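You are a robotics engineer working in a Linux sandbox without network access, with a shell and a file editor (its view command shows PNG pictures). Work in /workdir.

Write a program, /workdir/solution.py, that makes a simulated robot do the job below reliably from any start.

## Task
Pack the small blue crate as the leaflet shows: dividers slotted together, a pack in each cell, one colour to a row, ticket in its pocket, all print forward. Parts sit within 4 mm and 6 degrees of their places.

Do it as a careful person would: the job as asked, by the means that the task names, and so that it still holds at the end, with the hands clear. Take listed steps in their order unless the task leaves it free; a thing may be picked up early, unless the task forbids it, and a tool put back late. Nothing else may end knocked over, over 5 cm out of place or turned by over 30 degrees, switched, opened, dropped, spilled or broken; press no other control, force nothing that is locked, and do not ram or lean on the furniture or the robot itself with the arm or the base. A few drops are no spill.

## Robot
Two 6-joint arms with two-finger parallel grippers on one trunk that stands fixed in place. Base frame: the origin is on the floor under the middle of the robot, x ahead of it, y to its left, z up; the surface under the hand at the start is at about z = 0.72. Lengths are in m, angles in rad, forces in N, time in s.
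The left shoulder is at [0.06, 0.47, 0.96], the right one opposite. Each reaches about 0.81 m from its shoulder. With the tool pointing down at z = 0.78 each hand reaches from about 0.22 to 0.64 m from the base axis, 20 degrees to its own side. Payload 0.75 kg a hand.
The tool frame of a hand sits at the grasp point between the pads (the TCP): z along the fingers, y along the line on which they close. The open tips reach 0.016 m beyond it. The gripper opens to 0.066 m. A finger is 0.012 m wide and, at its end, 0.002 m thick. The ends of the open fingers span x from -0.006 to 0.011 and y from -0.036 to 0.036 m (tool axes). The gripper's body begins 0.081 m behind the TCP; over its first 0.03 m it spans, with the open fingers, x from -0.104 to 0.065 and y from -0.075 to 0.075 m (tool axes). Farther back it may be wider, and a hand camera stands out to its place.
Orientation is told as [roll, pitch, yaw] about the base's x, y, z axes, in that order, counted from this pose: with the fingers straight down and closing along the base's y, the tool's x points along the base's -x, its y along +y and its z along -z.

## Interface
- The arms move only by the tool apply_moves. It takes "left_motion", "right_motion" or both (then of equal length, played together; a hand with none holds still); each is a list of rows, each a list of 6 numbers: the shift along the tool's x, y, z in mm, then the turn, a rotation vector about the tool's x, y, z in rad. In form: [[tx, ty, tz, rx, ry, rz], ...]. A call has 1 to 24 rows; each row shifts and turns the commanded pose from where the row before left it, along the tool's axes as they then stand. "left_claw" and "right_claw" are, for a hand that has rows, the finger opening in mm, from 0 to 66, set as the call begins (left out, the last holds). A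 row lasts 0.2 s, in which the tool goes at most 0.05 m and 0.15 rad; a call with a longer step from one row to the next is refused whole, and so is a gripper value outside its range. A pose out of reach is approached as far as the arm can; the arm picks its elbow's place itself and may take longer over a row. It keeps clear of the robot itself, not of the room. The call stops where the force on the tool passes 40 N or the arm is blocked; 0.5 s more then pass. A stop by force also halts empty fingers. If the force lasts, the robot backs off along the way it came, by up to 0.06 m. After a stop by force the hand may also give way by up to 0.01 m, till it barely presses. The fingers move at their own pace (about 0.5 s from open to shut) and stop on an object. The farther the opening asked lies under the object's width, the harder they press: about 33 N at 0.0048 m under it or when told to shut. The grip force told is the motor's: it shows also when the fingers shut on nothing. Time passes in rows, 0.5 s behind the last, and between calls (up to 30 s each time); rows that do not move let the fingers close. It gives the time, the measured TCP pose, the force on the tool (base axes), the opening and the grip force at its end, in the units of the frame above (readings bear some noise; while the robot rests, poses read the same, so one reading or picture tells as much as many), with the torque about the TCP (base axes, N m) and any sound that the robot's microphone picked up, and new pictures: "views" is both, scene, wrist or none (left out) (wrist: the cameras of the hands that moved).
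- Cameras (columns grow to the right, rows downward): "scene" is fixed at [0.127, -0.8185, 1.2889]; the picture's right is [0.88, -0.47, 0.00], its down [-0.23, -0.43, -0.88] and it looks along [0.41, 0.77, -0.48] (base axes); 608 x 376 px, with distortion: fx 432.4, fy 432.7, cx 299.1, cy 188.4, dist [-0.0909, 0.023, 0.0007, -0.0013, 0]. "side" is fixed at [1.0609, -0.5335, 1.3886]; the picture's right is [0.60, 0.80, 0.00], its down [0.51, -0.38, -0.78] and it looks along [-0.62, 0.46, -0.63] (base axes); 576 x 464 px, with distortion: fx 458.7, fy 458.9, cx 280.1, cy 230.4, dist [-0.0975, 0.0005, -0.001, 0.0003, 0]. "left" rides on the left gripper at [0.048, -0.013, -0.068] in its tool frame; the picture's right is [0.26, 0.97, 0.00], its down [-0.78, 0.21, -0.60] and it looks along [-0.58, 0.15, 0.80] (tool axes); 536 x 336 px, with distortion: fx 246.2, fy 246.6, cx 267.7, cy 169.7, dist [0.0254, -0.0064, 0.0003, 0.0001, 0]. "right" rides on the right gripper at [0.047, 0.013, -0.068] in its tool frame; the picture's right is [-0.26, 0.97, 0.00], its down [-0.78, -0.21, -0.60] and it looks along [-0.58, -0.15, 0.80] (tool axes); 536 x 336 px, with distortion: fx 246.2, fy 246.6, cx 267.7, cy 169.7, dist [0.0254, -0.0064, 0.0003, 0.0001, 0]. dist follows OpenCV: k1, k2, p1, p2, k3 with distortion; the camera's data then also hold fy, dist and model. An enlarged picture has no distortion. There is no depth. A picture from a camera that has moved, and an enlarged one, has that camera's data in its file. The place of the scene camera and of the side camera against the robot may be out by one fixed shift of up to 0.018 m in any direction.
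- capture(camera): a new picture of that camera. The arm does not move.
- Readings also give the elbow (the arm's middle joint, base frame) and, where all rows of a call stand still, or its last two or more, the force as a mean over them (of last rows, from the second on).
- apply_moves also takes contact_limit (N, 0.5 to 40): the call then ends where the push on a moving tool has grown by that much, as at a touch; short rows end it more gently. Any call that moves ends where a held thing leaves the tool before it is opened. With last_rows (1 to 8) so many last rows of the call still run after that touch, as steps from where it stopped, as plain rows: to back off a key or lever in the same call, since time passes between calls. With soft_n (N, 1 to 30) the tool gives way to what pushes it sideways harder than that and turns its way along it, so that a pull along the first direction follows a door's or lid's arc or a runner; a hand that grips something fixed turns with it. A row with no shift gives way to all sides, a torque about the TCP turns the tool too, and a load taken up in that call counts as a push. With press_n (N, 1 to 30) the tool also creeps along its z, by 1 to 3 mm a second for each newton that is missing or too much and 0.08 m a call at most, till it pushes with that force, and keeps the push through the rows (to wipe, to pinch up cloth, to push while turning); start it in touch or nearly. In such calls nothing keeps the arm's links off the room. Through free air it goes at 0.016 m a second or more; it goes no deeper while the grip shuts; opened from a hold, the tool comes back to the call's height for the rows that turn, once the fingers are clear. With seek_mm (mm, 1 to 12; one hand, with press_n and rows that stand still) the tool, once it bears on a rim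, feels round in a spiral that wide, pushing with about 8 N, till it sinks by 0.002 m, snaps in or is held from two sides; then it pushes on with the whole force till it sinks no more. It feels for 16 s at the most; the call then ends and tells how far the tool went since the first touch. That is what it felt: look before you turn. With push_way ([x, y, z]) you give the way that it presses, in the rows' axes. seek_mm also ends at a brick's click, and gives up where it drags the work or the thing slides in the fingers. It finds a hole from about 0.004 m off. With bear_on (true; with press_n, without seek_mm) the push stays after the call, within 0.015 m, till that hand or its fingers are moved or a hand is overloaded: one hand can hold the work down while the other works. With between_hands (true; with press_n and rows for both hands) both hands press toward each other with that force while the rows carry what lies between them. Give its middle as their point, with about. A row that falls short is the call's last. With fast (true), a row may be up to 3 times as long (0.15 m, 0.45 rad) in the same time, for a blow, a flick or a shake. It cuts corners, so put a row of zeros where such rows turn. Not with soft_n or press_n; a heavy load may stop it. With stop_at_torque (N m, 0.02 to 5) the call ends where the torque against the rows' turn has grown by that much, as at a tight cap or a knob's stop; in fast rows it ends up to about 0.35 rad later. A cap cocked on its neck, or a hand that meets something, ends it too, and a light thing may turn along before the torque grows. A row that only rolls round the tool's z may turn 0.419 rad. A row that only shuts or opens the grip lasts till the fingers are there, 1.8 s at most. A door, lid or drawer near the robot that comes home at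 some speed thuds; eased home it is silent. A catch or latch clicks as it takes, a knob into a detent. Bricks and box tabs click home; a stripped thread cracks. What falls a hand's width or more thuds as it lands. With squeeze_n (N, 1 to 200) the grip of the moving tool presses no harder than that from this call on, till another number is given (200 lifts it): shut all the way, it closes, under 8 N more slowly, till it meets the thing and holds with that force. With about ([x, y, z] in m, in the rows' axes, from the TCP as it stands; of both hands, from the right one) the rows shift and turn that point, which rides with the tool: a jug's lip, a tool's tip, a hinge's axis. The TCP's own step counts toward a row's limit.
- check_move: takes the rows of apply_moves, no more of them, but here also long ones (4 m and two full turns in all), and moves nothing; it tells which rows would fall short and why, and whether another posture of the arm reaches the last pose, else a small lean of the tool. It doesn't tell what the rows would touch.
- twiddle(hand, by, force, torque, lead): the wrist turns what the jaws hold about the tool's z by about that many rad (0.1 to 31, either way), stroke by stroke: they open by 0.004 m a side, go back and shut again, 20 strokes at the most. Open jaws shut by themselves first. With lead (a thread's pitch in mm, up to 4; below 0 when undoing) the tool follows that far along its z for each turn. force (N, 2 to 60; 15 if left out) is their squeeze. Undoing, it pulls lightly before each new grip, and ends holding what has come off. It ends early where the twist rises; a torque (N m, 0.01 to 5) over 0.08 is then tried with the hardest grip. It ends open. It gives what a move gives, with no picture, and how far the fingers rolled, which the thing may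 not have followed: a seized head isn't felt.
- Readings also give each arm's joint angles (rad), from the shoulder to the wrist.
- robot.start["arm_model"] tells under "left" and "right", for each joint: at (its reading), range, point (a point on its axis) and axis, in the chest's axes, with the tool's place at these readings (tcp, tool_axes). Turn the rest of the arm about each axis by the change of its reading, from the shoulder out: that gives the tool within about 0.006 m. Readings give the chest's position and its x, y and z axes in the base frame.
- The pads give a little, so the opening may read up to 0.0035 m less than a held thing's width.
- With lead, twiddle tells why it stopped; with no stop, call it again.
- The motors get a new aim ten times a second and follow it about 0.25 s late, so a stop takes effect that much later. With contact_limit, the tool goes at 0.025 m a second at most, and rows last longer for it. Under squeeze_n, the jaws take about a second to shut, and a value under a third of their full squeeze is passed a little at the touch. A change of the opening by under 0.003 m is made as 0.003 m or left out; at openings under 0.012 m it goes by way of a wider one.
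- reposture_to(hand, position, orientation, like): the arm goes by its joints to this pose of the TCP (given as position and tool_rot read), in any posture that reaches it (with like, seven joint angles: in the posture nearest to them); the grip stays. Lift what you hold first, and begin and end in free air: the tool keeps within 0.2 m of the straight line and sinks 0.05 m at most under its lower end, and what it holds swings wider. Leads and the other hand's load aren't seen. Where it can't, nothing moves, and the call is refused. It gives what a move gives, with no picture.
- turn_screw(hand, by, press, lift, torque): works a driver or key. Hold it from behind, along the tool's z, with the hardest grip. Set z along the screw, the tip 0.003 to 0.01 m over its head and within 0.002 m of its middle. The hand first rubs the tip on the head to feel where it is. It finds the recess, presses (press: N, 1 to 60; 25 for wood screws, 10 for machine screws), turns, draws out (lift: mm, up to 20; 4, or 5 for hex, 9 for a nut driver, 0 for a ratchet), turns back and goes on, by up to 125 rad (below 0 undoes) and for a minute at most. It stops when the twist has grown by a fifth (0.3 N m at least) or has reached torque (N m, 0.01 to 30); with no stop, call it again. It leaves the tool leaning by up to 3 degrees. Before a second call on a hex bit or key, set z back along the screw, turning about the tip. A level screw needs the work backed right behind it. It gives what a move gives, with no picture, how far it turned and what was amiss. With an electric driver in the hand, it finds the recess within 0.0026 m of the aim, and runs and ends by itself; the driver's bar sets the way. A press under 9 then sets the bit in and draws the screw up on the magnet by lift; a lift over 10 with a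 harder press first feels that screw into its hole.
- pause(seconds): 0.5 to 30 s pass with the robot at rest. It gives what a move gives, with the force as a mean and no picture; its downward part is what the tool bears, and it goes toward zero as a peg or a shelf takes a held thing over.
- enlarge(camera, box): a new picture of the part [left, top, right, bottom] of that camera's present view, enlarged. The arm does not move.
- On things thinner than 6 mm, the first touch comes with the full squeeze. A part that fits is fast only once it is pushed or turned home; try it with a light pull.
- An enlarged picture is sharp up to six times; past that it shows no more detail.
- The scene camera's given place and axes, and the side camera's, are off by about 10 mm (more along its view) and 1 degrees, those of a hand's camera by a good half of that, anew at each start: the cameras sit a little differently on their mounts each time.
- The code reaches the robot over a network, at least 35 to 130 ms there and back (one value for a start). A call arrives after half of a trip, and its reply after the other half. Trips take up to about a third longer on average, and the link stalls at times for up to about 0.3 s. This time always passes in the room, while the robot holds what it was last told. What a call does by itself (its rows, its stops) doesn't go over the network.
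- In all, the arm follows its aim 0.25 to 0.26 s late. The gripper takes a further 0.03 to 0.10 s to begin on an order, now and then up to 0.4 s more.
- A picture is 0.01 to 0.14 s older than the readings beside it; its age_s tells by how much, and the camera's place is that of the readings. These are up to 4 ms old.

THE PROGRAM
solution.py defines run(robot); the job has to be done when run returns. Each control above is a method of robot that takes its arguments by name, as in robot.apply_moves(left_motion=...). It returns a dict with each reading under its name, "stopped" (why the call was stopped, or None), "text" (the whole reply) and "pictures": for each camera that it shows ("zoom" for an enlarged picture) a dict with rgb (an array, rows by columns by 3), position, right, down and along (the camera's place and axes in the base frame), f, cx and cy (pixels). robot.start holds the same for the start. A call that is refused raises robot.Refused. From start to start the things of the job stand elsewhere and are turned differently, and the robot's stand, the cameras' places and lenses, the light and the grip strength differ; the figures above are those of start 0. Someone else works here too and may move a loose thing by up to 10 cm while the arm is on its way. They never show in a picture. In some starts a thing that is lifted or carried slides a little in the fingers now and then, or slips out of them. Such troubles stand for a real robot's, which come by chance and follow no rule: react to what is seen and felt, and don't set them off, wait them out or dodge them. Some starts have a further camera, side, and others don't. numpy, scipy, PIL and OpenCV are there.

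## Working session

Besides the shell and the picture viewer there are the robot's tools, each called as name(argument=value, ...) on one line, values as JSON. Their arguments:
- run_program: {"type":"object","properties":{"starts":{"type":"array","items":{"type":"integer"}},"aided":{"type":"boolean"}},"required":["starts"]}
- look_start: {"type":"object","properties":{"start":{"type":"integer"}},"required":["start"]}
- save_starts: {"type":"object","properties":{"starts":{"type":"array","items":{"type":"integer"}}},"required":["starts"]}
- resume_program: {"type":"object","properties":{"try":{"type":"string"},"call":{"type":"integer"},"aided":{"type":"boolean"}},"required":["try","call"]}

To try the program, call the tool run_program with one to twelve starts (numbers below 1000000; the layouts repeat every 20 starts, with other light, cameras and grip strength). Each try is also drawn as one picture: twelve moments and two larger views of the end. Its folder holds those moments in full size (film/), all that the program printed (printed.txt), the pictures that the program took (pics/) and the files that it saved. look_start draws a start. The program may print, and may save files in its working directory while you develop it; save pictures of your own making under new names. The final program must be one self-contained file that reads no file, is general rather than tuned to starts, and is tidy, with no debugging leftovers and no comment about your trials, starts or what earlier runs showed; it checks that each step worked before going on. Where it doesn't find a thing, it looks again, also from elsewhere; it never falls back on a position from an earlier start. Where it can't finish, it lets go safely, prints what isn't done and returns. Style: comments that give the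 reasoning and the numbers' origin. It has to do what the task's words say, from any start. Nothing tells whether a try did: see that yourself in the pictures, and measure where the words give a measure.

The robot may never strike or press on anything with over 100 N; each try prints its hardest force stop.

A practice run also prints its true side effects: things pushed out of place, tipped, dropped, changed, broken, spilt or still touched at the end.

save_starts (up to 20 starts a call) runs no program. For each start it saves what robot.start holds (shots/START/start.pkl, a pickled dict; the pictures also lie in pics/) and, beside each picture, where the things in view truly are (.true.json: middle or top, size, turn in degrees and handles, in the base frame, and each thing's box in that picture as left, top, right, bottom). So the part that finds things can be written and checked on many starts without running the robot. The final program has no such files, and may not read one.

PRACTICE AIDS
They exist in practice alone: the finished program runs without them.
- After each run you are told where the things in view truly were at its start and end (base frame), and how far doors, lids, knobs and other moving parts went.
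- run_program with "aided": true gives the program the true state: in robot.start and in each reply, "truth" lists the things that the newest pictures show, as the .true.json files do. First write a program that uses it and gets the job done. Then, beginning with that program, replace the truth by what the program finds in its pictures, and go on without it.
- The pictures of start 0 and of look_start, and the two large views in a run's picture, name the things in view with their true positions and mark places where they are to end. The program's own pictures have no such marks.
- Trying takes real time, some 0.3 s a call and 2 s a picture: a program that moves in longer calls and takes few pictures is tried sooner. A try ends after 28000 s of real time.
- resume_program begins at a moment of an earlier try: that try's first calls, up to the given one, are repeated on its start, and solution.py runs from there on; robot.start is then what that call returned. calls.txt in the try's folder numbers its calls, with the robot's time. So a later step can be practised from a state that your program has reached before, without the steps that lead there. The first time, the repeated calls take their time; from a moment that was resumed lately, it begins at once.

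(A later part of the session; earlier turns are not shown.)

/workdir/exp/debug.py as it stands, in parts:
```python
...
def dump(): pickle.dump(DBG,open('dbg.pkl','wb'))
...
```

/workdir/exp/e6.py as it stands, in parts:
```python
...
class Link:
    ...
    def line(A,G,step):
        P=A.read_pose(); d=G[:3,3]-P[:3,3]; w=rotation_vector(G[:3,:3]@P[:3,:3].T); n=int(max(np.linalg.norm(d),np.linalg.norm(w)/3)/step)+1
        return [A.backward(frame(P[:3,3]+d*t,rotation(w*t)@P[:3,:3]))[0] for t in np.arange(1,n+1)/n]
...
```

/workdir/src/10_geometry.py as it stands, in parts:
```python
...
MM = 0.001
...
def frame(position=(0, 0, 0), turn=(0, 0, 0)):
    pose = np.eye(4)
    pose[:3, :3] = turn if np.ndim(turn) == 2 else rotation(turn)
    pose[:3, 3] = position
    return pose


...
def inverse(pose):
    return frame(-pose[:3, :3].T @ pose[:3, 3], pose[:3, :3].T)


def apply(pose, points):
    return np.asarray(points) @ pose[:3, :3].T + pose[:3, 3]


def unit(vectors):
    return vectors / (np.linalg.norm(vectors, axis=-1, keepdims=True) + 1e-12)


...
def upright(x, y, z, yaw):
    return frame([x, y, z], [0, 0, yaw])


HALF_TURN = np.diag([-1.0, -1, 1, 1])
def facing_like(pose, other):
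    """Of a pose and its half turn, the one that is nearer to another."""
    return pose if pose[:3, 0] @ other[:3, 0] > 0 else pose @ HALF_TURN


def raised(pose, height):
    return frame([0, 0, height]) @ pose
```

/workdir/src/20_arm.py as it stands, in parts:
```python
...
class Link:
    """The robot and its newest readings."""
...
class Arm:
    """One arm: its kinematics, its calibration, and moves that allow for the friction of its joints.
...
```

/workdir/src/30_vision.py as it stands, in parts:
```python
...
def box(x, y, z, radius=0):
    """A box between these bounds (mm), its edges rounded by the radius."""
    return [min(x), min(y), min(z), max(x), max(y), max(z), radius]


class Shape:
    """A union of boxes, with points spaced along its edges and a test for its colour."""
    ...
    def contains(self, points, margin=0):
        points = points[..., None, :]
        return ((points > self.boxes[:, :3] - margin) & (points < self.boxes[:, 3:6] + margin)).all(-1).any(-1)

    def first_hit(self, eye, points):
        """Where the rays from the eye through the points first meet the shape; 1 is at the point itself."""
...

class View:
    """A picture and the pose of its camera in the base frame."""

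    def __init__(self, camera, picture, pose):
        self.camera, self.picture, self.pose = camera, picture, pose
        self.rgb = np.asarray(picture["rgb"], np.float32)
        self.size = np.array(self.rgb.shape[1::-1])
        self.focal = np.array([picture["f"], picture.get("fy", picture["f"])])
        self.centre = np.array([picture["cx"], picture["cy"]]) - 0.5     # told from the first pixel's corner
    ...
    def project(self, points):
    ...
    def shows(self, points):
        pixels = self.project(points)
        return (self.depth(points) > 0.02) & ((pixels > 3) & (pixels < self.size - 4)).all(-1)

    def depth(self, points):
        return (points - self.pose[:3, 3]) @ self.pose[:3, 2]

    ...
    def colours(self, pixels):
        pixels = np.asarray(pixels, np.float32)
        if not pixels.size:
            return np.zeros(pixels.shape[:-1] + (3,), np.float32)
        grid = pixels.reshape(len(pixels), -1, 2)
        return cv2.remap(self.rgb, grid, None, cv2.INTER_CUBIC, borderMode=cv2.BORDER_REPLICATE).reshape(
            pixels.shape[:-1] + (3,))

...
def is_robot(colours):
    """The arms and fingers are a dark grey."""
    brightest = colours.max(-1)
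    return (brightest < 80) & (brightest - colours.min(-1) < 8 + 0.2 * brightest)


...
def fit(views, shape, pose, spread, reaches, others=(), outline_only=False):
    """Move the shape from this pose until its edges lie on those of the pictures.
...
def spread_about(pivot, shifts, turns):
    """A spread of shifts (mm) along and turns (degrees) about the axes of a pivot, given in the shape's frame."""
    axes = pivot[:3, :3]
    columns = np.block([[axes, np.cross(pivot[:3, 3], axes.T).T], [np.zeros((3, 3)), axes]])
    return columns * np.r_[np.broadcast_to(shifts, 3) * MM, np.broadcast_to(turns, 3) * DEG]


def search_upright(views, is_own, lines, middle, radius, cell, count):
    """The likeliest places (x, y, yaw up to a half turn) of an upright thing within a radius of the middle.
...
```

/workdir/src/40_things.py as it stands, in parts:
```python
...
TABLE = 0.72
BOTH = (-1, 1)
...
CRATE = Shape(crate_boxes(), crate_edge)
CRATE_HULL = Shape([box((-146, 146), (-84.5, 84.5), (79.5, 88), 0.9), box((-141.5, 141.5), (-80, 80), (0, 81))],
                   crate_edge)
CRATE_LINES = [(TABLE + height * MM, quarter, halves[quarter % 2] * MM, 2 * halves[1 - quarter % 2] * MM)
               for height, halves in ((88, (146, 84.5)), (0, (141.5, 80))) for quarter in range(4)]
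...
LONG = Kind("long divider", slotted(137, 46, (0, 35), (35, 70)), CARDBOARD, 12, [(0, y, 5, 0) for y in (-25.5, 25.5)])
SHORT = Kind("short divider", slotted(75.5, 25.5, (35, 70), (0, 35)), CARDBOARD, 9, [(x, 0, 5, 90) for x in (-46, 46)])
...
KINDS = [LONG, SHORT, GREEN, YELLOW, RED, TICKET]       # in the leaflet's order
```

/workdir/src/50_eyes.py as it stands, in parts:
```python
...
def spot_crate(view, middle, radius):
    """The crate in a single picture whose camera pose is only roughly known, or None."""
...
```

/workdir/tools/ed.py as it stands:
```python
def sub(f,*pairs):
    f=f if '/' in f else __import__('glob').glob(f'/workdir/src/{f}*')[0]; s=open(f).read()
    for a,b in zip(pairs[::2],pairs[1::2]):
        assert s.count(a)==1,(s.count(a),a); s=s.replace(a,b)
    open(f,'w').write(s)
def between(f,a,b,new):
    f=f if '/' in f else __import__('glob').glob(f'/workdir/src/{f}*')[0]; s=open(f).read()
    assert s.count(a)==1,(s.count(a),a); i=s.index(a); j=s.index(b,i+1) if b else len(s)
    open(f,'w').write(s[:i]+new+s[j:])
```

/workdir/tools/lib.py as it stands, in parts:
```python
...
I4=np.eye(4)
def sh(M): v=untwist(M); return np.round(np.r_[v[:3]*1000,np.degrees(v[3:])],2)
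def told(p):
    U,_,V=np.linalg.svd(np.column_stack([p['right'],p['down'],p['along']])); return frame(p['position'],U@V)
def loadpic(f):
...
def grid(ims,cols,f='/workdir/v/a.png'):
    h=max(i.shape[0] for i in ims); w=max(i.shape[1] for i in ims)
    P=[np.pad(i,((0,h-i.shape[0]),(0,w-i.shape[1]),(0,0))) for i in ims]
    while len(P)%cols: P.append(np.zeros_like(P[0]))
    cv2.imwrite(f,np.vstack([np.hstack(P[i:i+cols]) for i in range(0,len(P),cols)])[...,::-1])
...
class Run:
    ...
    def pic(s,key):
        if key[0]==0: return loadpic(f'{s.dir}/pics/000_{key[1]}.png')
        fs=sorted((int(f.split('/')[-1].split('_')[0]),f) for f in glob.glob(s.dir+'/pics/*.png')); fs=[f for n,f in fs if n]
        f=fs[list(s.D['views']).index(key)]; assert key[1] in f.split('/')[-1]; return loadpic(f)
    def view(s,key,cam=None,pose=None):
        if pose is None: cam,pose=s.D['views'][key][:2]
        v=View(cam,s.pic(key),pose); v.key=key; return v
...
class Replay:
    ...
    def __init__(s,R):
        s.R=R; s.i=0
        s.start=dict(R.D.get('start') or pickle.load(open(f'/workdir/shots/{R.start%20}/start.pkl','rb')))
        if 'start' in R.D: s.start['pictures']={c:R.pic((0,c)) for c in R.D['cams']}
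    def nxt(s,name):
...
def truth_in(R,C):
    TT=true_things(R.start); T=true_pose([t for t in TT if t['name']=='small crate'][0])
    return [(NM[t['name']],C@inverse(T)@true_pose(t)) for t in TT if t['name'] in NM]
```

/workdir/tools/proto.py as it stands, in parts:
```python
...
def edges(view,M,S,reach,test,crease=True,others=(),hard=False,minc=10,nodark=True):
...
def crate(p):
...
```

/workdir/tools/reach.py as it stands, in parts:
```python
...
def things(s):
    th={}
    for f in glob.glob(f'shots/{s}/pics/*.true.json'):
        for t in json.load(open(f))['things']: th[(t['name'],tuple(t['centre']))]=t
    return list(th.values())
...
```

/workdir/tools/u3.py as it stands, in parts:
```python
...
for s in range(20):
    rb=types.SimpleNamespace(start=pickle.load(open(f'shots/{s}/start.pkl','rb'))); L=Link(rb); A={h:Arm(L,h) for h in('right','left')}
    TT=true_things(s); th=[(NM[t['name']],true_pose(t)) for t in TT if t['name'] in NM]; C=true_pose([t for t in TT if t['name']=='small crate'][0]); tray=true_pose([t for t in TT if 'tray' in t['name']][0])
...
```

View /workdir/v/a.png

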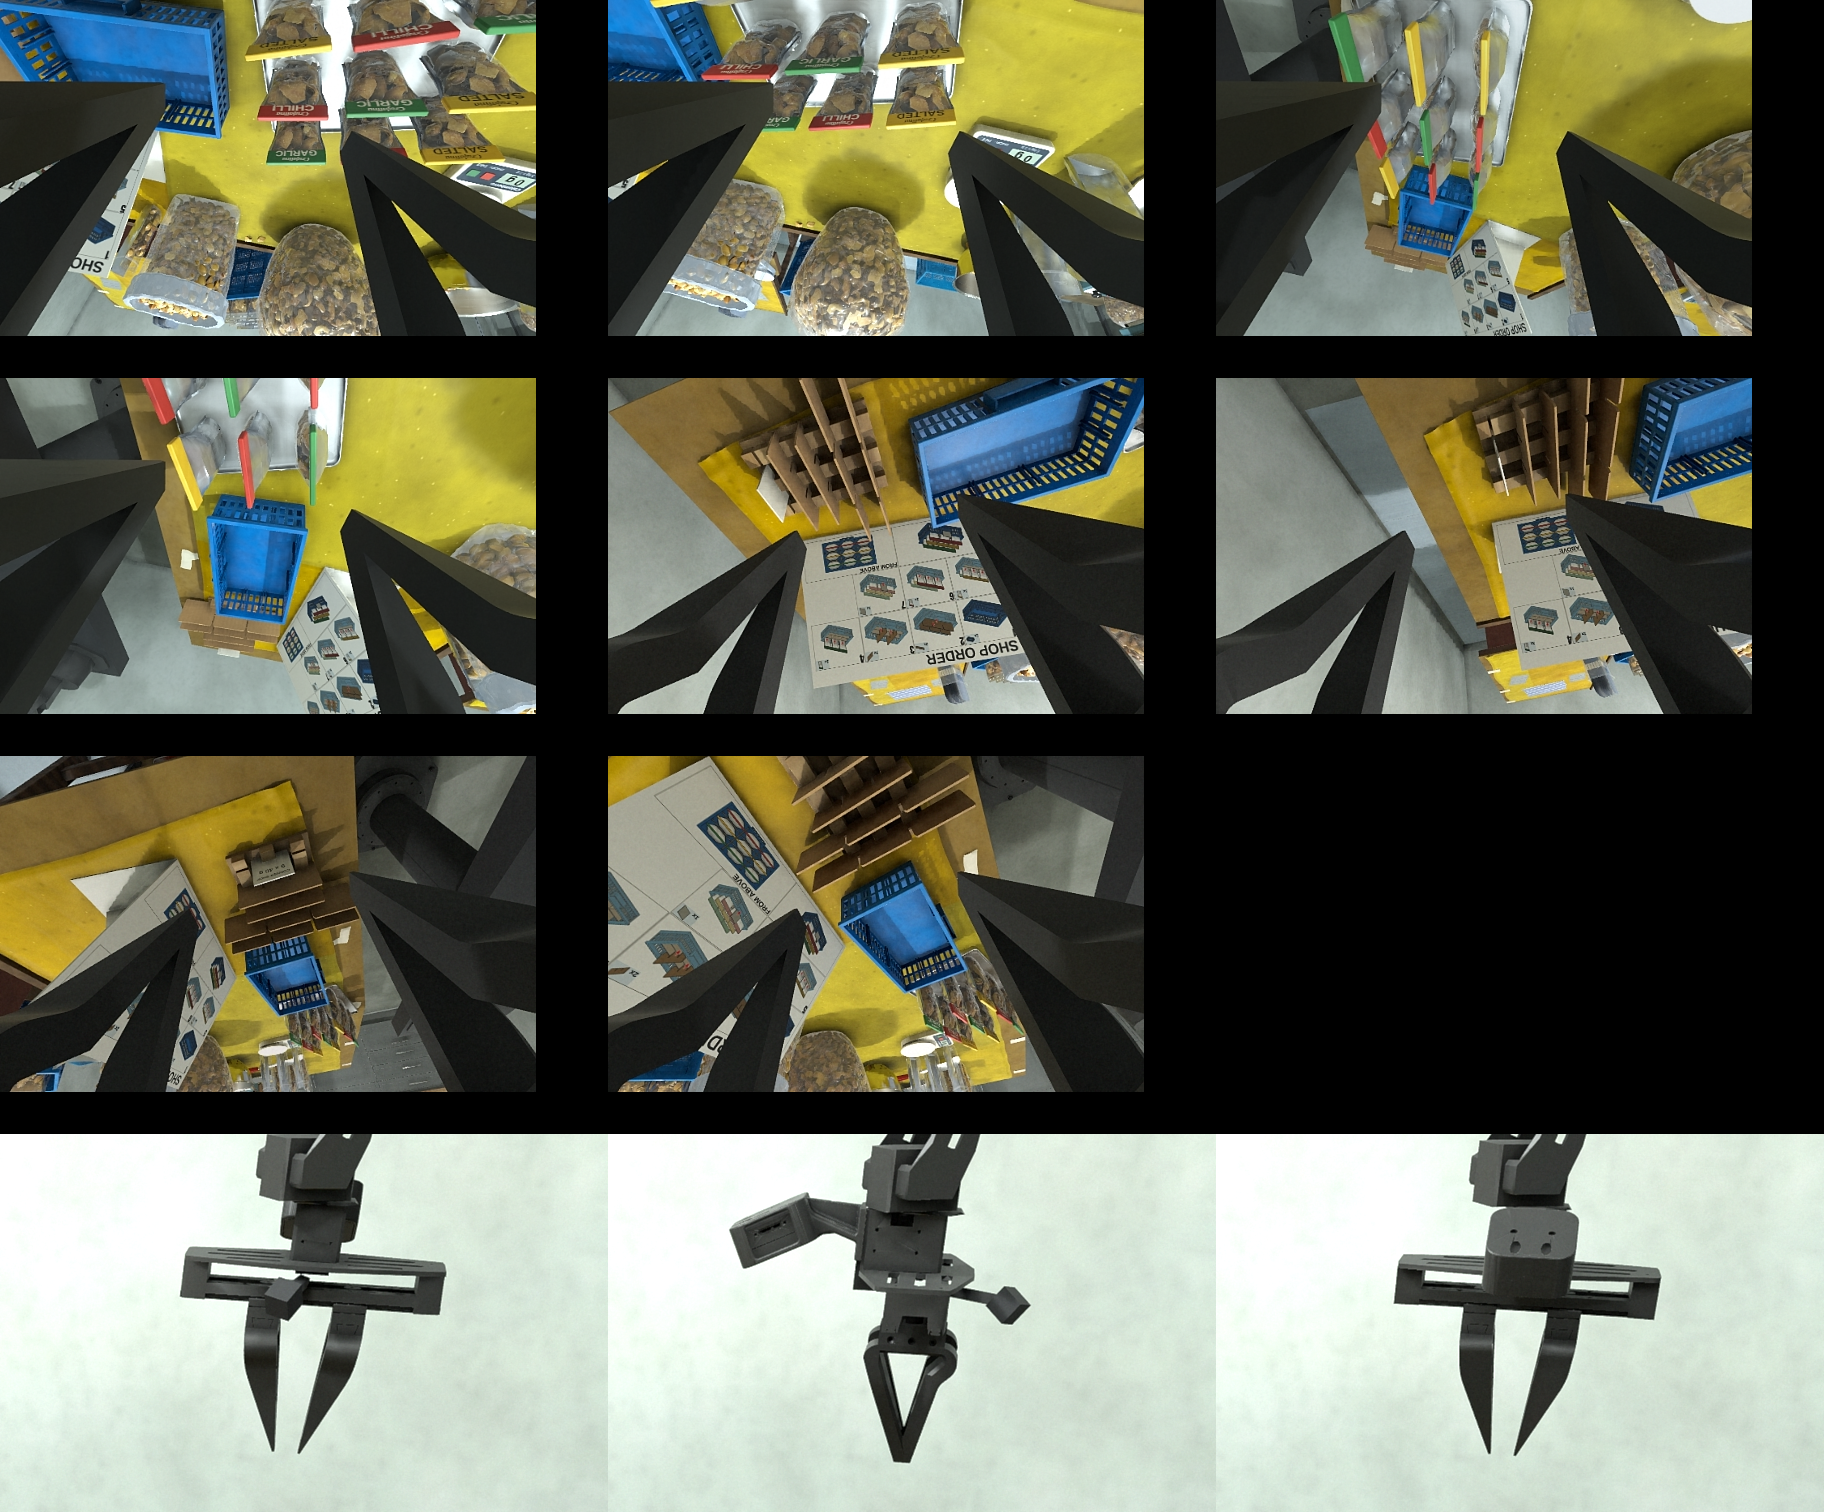

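```bash
cd /workdir && cat > tools/u4.py <<'E'
from lib import *
R=Run('011_start3')
v0=R.view((0,'scene'),'scene',told(R.pic((0,'scene')))); C=R.D['crate']
F=spot_crate(v0,C[:2,3],.3); F=fit([v0],CRATE,facing_like(F.pose,C),spread_about(I4,4,1),(4,2)); P=C@inverse(F.pose)@v0.pose; print(F.share,sh(inverse(v0.pose)@P))
ims=[]
for k,ax in zip(R.D['hand'][:2],(1,0)):
    v=R.view(k,'scene',P); T=R.D['views'][k][2]['right']
    u,w=np.meshgrid(np.arange(-130,100,.3),np.arange(-180,30,.3)); pts=np.zeros(u.shape+(3,)); pts[...,ax]=u*MM; pts[...,2]=w*MM
    im=np.clip(v.colours(v.project(apply(T,pts)))*1.5,0,255).astype(np.uint8)
    for a in range(-120,100,20): x=int((a+130)/.3); cv2.line(im,(x,0),(x,700),(255,0,0) if a else (0,0,255),1); cv2.putText(im,str(a),(x+2,12),0,.4,(0,0,255))
    for a in range(-160,30,20): y=int((a+180)/.3); cv2.line(im,(0,y),(800,y),(255,0,0) if a else (0,0,255),1); cv2.putText(im,str(a),(2,y-2),0,.4,(0,0,255))
    ims.append(im); print(unit(apply(inverse(T),P[:3,3])))
grid(ims,2)
for s in range(0,20,2):
    rb=types.SimpleNamespace(start=pickle.load(open(f'shots/{s}/start.pkl','rb'))); L=Link(rb); print(s,[(Arm(L,h).mount[:3,3]*1000,Arm(L,h).mount[:3,2]) for h in('right',)],rb.start['pictures']['right']['f'],rb.start['pictures']['scene']['position'])
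E
python tools/u4.py
```

```text
0.35419354838709677 [ 14.45   7.07 -46.97  -0.37  -0.54  -0.9 ]
[ 0.97 -0.02 -0.24]
[ 0.02  0.97 -0.24]
0 [(array([ 47.04,  13.15, -68.31]), array([-0.58, -0.15,  0.8 ]))] 246.2 [ 0.13 -0.82  1.29]
2 [(array([ 46.45,  11.91, -68.2 ]), array([-0.58, -0.15,  0.8 ]))] 246.2 [ 0.24 -0.87  1.12]
4 [(array([ 47.09,  13.21, -68.21]), array([-0.58, -0.15,  0.8 ]))] 246.2 [ 0.17 -0.91  1.21]
6 [(array([ 46.95,  13.34, -68.07]), array([-0.58, -0.15,  0.8 ]))] 246.2 [ 0.2  -0.84  1.09]
8 [(array([ 48.55,  12.71, -68.29]), array([-0.58, -0.15,  0.8 ]))] 246.2 [ 0.24 -0.92  1.22]
10 [(array([ 46.65,  12.67, -68.33]), array([-0.58, -0.15,  0.8 ]))] 246.2 [ 0.24 -0.76  1.19]
12 [(array([ 46.95,  12.41, -68.2 ]), array([-0.58, -0.15,  0.8 ]))] 246.2 [ 0.21 -0.82  1.26]
14 [(array([ 46.65,  12.51, -68.3 ]), array([-0.58, -0.15,  0.8 ]))] 246.2 [ 0.06 -0.85  1.22]
16 [(array([ 47.85,  13.64, -68.62]), array([-0.58, -0.15,  0.8 ]))] 246.2 [0.02 0.82 1.3 ]
18 [(array([ 48.05,  13.34, -68.16]), array([-0.58, -0.15,  0.8 ]))] 246.2 [ 0.27 -0.8   1.26]
```

View /workdir/v/a.png

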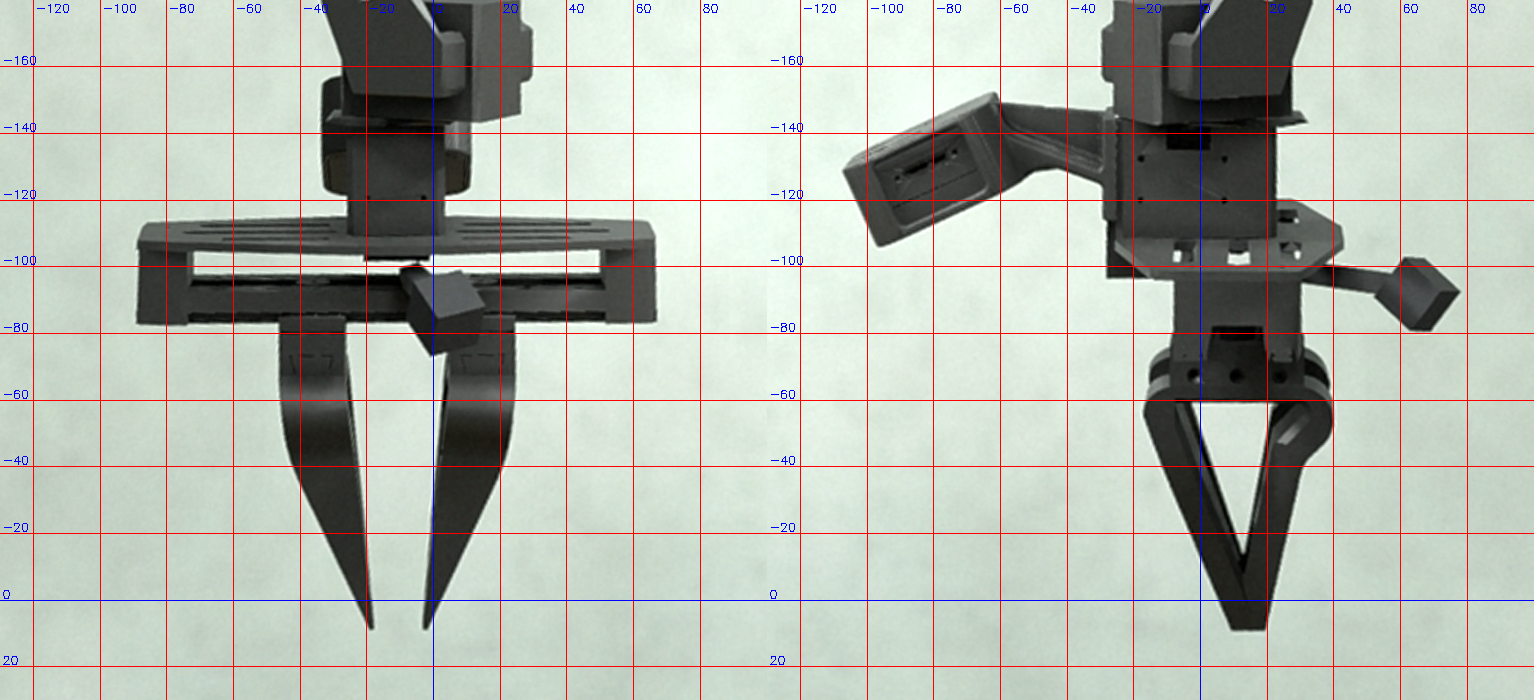

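```bash
cd /workdir && cat > src/60_bench.py <<'E'


# ---------------------------------------------------------------------------
# What stands where
# ---------------------------------------------------------------------------

STANDING = TABLE + 0.006        # about where a loose part's foot is: on the table, the tray or in the stand
FOG = Shape([box((-3000, 3000), (-3000, 3000), (-500, 0))], spacing=6000)       # hides all that lies below it
MAP_CELL = 0.006
MAP_X, MAP_Y = np.arange(0.1, 0.8, MAP_CELL), np.arange(-0.6, 0.6, MAP_CELL)


class Part:
    """A part and its pose; home is its place in the crate's frame, once it has been put there."""

    def __init__(self, kind, pose):
        self.kind, self.pose, self.home = kind, pose, None


def fit_standing(views, kind, pose, others, doubt):
    """Measure a standing part, known to so many mm, by its top 30 mm; lower down, what holds it may hide it."""
    top = frame([0, 0, kind.height])
    return fit(views, kind.shape, pose, spread_about(top, [doubt, doubt, min(doubt, 3)], [1, 0.7, doubt / 2]),
               (2.5 * doubt, doubt + 1, 2), [*others, (FOG, raised(pose @ top, -0.03))])


def print_evidence(views, kind, pose, others):
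    """Above 0 where the pictures show print on the part's -y face or none on the other, below 0 for the reverse."""
    grid = np.array([[x, 0, z] for x in np.linspace(-0.75, 0.75, 40) * kind.half
                     for z in kind.height - np.linspace(0.008, 0.022, 8)])
    evidence = 0
    for view in views:
        sight = apply(inverse(pose), view.pose[:3, 3]) - grid.mean(0)
        side = np.sign(sight[1])
        points = apply(pose, grid + [0, side * kind.half_thickness, 0])
        colours = view.colours(view.project(points[view.sees(points, others)]))
        if abs(unit(sight)[1]) > 0.25 and len(colours) > 0.9 * len(grid) and is_robot(colours).mean() < 0.08:
            # Print varies the brightness by a tenth or more, grain by a fortieth.
            brightness = colours.sum(1)
            evidence -= side * np.clip(brightness.std() / brightness.mean() - 0.05, -0.03, 0.03) * unit(sight)[1] ** 2
    return evidence


def find_parts(views, kind, count, middle, radius, others):
    """Up to so many parts of a kind that stand within a radius of the middle, clear of the other things."""
    lines = [(STANDING + kind.height, quarter, kind.half_thickness, 2 * kind.half) for quarter in (1, 3)]
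    crest = np.array([[x, 0, kind.height - 0.01] for x in np.linspace(-0.8, 0.8, 9) * kind.half])
    found = []

    def is_vacant(pose, solids):
        return not touches(apply(pose, crest), solids, 0.006).any()

    for x, y, yaw in search_upright(views, kind.shape.is_own, lines, middle, radius, 3 * MM, count + 14):
        if is_vacant(upright(x, y, STANDING, yaw), others) and sum(one.share > 0.7 for one in found) < count:
            one = fit_standing(views, kind, upright(x, y, STANDING, yaw), others, 5)
            if one.share > 0.5 and one.count > 100 and is_vacant(one.pose, [(kind.solid, old.pose) for old in found]):
                found.append(one)
    best = sorted(found, key=lambda one: -one.share)[:count]
    return [Part(kind, one.pose if print_evidence(views, kind, one.pose, others) > 0 else one.pose @ HALF_TURN)
            for one in best]


def map_table(views, crate, solids):
    """Where the table is bare: where the pictures show it in about the colour that it has round the crate."""
    points = np.array([[x, y, TABLE] for x in MAP_X for y in MAP_Y])
    seen = np.array([view.sees(points, solids) for view in views])
    colours = np.array([view.colours(view.project(points)) for view in views])
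    seen &= ~is_robot(colours)
    tints = colours / np.maximum(colours.sum(-1, keepdims=True), 1)
    around = touches(points, [(CRATE_HULL, crate)], 0.03)
    bare = seen & (np.linalg.norm(tints - np.median(tints[seen & around], 0), axis=-1) < 0.15)
    bare = (bare.sum(0) > 0.6 * seen.sum(0)) | touches(points, [(CRATE_HULL, crate)], 0.008)
    return bare.reshape(len(MAP_X), len(MAP_Y))
E
cd tools; python - <<'E'
from ed import *
sub('30','''    def depth(self, points):''','''    def sees(self, points, solids):
        """Whether the points are in the picture and hidden by none of these (shape, pose)."""
        clear = [shape.first_hit(apply(inverse(pose), self.pose[:3, 3]), apply(inverse(pose), points)) > 1
                 for shape, pose in solids]
        return np.all([self.shows(points), *clear], 0)

    def depth(self, points):''',
'''class View:''','''def touches(points, solids, margin):
    """Which of the points lie within a margin of any of these (shape, pose)."""
    touching = np.zeros(points.shape[:-1], bool)
    for shape, pose in solids:
        local = apply(inverse(pose), points)
        near = (abs(local) < abs(shape.boxes[:, :6]).reshape(-1, 3).max(0) + margin).all(-1)
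        touching[near] |= shape.contains(local[near], margin)
    return touching


class View:''')
sub('40','''CRATE_LINES =''','''CRATE_WALLS = Shape([box((-146, 146), (side * 76.5, side * 84.5), (0, 88)) for side in BOTH]
                    + [box((side * 138, side * 146), (-84.5, 84.5), (0, 88)) for side in BOTH]
                    + [box((-40, 40), (-93.4, -84.5), (30, 71))])
CRATE_LINES =''')
E
cd ..; cat > tools/u5.py <<'E'
from lib import *
import lib
ofs=lib.fit_standing; log=[]
def fs(views,kind,pose,*a):
    F=ofs(views,kind,pose,*a); log.append((F,min(np.linalg.norm(F.pose[:2,3]-p[:2,3]) for k,p in T if k is kind))); return F
lib.fit_standing=fs
ims=[]; out={}
for nm in sys.argv[1:]:
    R=Run(nm); C=R.D['crate']; T=truth_in(R,C); t=time.time()
    views=[R.view(k) for k in R.D['left']+R.D['right']]; cal=[R.view(*k) for k in R.D['cal']]
    parts=[]; print(nm)
    for k in KINDS:
        log.clear(); oth=[(CRATE_WALLS,C)]+[(p.kind.solid,p.pose) for p in parts]
        new=find_parts(views,k,len(k.homes),C[:2,3],.62,oth); parts+=new
        print('  ',k.name,len(new),' '.join(f"{F.share:.2f}/{F.count}{'*' if d<.012 else ''}" for F,d in log),'| print',[round(float(print_evidence(views,k,facing_like(p.pose,[q for kk,q in T if kk is k][0]),oth))*100,1) for p in new] if k not in(LONG,SHORT) else '')
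    t1=time.time(); B=map_table(views+cal,C,[(CRATE_HULL,C)]+[(p.kind.solid,p.pose) for p in parts]); print('  ',round(t1-t),round(time.time()-t1))
    im=cv2.resize(np.dstack([B*200,B*200,B*60]).astype(np.uint8),None,fx=3,fy=3,interpolation=0)
    for s,p in [(CRATE_WALLS,C)]+[(p.kind.solid,p.pose) for p in parts]:
        for q in apply(p,s.edges[::3,:3]): cv2.circle(im,(int((q[1]+.6)/.002+1),int((q[0]-.1)/.002+1)),1,(255,0,0),-1)
    ims.append(im[::-1,::-1]); out[nm]=(C,[(KINDS.index(p.kind),p.pose) for p in parts],B)
grid(ims,3); pickle.dump(out,open('tools/bench.pkl','wb'))
E
python tools/u5.py 011_start3 011_start11 011_start12 011_start15 011_start5 011_start0
```

```text
011_start3
   long divider 2 0.62/759* 0.66/731* 0.34/428 0.37/418 0.36/320 0.40/342 0.31/365 0.28/336 0.28/290 0.34/318 0.31/395 0.28/299 0.31/385 0.26/309 0.31/353 0.36/359 | print 
   short divider 2 0.67/484* 0.64/448* 0.35/205 0.30/210 0.34/247 0.39/192 0.35/201 0.27/122 | print 
   green pack 2 0.71/325* 0.66/320* 0.31/143 0.49/142* 0.17/71 0.24/106 0.33/123 0.20/61 0.13/53 0.39/87 0.39/158* 0.04/18 0.03/13 0.17/86 0.11/37 0.00/1 0.00/0 | print [2.3, 1.0]
   yellow pack 3 0.89/392* 0.86/371* 0.89/356* | print [1.4, 3.0, 1.5]
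   red pack 3 0.73/406* 0.65/226* 0.65/176* 0.32/140 0.27/145 0.24/71 0.24/102 0.04/16 0.20/124 0.40/149* 0.01/6 0.15/33 0.03/17 0.09/26 | print [1.5, 1.7, 0.4]
   ticket 1 0.38/154 0.34/123 0.23/72 0.36/103 0.58/191 0.42/141 0.49/51 0.56/171* 0.09/34 0.27/78 0.20/84 0.32/89 0.38/117 0.28/81 0.17/57 | print [-0.6]
   16 1
011_start11
   long divider 2 0.57/810* 0.63/854* 0.32/380 0.33/355 0.37/396 0.30/376 0.28/318 0.35/352 0.34/398 0.29/385 0.27/285 0.36/380 0.46/601* 0.26/300 0.40/409 0.25/230 | print 
   short divider 2 0.60/386* 0.71/443* 0.31/206 0.37/214 0.34/210 0.27/169 0.25/183 0.36/164 | print 
   green pack 2 0.50/274* 0.61/277* 0.51/243* 0.20/114 0.23/106 0.19/98 0.18/80 0.19/86 0.21/68 0.06/20 0.60/274* 0.01/3 0.10/53 0.06/27 0.11/48 0.05/14 0.03/10 | print [0.8, 1.6]
   yellow pack 3 0.79/462* 0.74/357* 0.71/297* | print [1.2, 1.4, 2.5]
   red pack 3 0.60/354* 0.69/362* 0.61/272* 0.30/169 0.26/127 0.14/39 0.15/85 0.47/220* 0.20/46 0.01/4 0.17/39 0.03/15 0.04/19 | print [1.0, 1.0, 1.6]
   ticket 1 0.36/130 0.36/124 0.45/50 0.51/178* 0.48/156 0.28/46 0.11/37 0.32/97 0.18/53 0.38/127 0.09/20 0.22/41 0.59/170 | print [-3.2]
   15 2
011_start12
   long divider 2 0.53/683* 0.50/646* 0.30/392 0.33/305 0.32/296 0.27/306 0.22/263 0.32/394 0.23/274 0.23/252 0.22/299 0.17/180 0.28/283 0.24/214 0.22/186 0.18/236 | print 
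   short divider 2 0.56/401* 0.56/348* 0.33/176 0.27/186 0.28/190 0.27/165 0.26/134 0.27/132 0.27/153 | print 
   green pack 3 0.64/334* 0.50/263* 0.56/272* 0.25/124 0.23/131 0.16/61 0.17/83 0.28/116 0.23/110 0.10/39 0.05/21 0.22/109 0.03/13 0.13/68 0.53/256* 0.01/2 0.01/3 | print [2.6, 0.4, 0.3]
   yellow pack 3 0.70/396* 0.66/312* 0.16/86 0.73/243* 0.13/58 0.18/98 0.20/123 0.11/46 0.25/142 0.14/66 0.10/48 0.23/111 0.11/50 0.14/79 0.10/55 0.12/77 0.18/106 | print [1.2, 1.2, 1.4]
   red pack 3 0.63/326* 0.58/267* 0.53/248* 0.24/114 0.31/168* 0.14/83 0.10/47 0.23/85 0.05/21 0.00/0 0.12/31 0.07/38 | print [1.0, 1.6, 1.3]
   ticket 1 0.36/136 0.32/120 0.34/101 0.40/48 0.78/46 0.44/79 0.54/93 0.26/83 0.37/134 0.25/74 0.40/53 0.68/76 0.57/77 0.47/82 0.65/216 | print [3.3]
   19 2
011_start15
   long divider 2 0.68/791* 0.68/775* 0.40/498 0.41/482 0.44/397 0.33/403 0.42/353 0.27/332 0.31/342 0.32/410 0.34/361 0.44/386 0.33/358 0.58/648* 0.28/288 0.33/406 | print 
   short divider 2 0.76/547* 0.73/518* | print 
   green pack 2 0.56/294* 0.53/254* 0.49/246* 0.20/120 0.19/94 0.22/94 0.16/78 0.21/110 0.17/85 0.06/23 0.00/1 0.03/10 0.15/69 0.06/18 0.01/4 0.02/7 0.05/15 | print [1.6, 1.5]
   yellow pack 3 0.73/335* 0.73/343* 0.73/288* | print [1.1, 1.4, 1.5]
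   red pack 3 0.72/379* 0.60/280* 0.61/207* 0.44/234 0.31/145 0.20/104* 0.15/65 0.11/53 0.04/16 0.14/38 0.02/5 0.08/36 0.19/63 | print [1.6, 1.3, 0.9]
   ticket 1 0.34/130 0.38/134 0.52/185 0.30/57 0.30/106 0.38/115 0.18/63 0.42/154 0.31/88 0.56/175* 0.26/84 0.37/127 0.44/66 0.22/49 | print [1.5]
   18 2
011_start5
   long divider 2 0.50/616* 0.56/762* 0.39/471 0.31/363 0.30/271 0.27/323 0.35/429 0.23/276 0.34/353 0.28/367 0.24/297 0.54/672* 0.34/420 0.35/362 0.23/272 0.47/567 | print 
   short divider 2 0.63/431* 0.53/331* 0.33/223 0.35/233 0.31/209 0.57/288 0.28/181 0.23/130 0.36/136 | print 
   green pack 2 0.56/290* 0.48/221* 0.53/260* 0.21/93 0.18/81 0.22/111 0.16/78 0.28/103 0.17/62 0.10/37 0.04/19 0.05/17 0.12/59 0.05/23 0.07/26 0.07/30 0.09/48 | print [2.1, 1.0]
   yellow pack 3 0.59/365* 0.69/323* 0.58/222* 0.29/174 0.31/167 0.15/85 0.19/71 0.16/76 0.08/41 0.18/79 0.16/83 0.33/144 0.11/64 0.23/92 0.24/80 0.14/63 0.12/58 | print [1.8, 1.5, 3.3]
   red pack 2 0.47/236* 0.54/318* 0.51/161* 0.28/161 0.19/95 0.16/74 0.05/17 0.09/49 0.02/12 0.07/19 0.10/47 0.03/12 0.07/25 | print [1.9, 1.8]
   ticket 1 0.63/249* 0.34/113 0.39/133 0.51/179 0.35/99 0.33/129 0.37/127 0.26/94 0.28/87 0.18/69 0.48/58 0.47/163 0.41/146 0.52/67 0.20/39 | print [1.8]
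   20 2
011_start0
   long divider 2 0.66/785* 0.66/786* 0.37/460 0.39/516 0.47/441 0.43/502 0.39/422 0.45/373 0.32/369 0.33/406 0.33/452 0.34/397* 0.28/285 0.20/243 0.31/325 0.31/393 | print 
   short divider 2 0.71/502* 0.76/559* | print 
   green pack 2 0.59/302* 0.56/280* 0.22/121 0.24/130 0.42/131* 0.12/53 0.17/79 0.18/57 0.12/52 0.19/104 0.18/47 0.11/33 0.20/99 0.03/14 0.00/0 0.00/0 0.16/67* | print [1.0, 1.6]
   yellow pack 3 0.83/377* 0.83/380* 0.82/353* | print [1.5, 2.4, 1.1]
   red pack 3 0.72/415* 0.64/296* 0.54/159* 0.32/178 0.41/176 0.18/96 0.36/152* 0.19/63 0.02/12 0.08/32 0.03/14 0.03/11 0.09/44 0.03/13 | print [1.2, 1.2, 0.3]
   ticket 1 0.33/106 0.34/119 0.54/219 0.35/132 0.40/168 0.13/45 0.20/67 0.34/107 0.19/61 0.47/179 0.25/36 0.34/93 0.31/106 0.22/69 0.24/76 | print [-3.7]
   14 2
```

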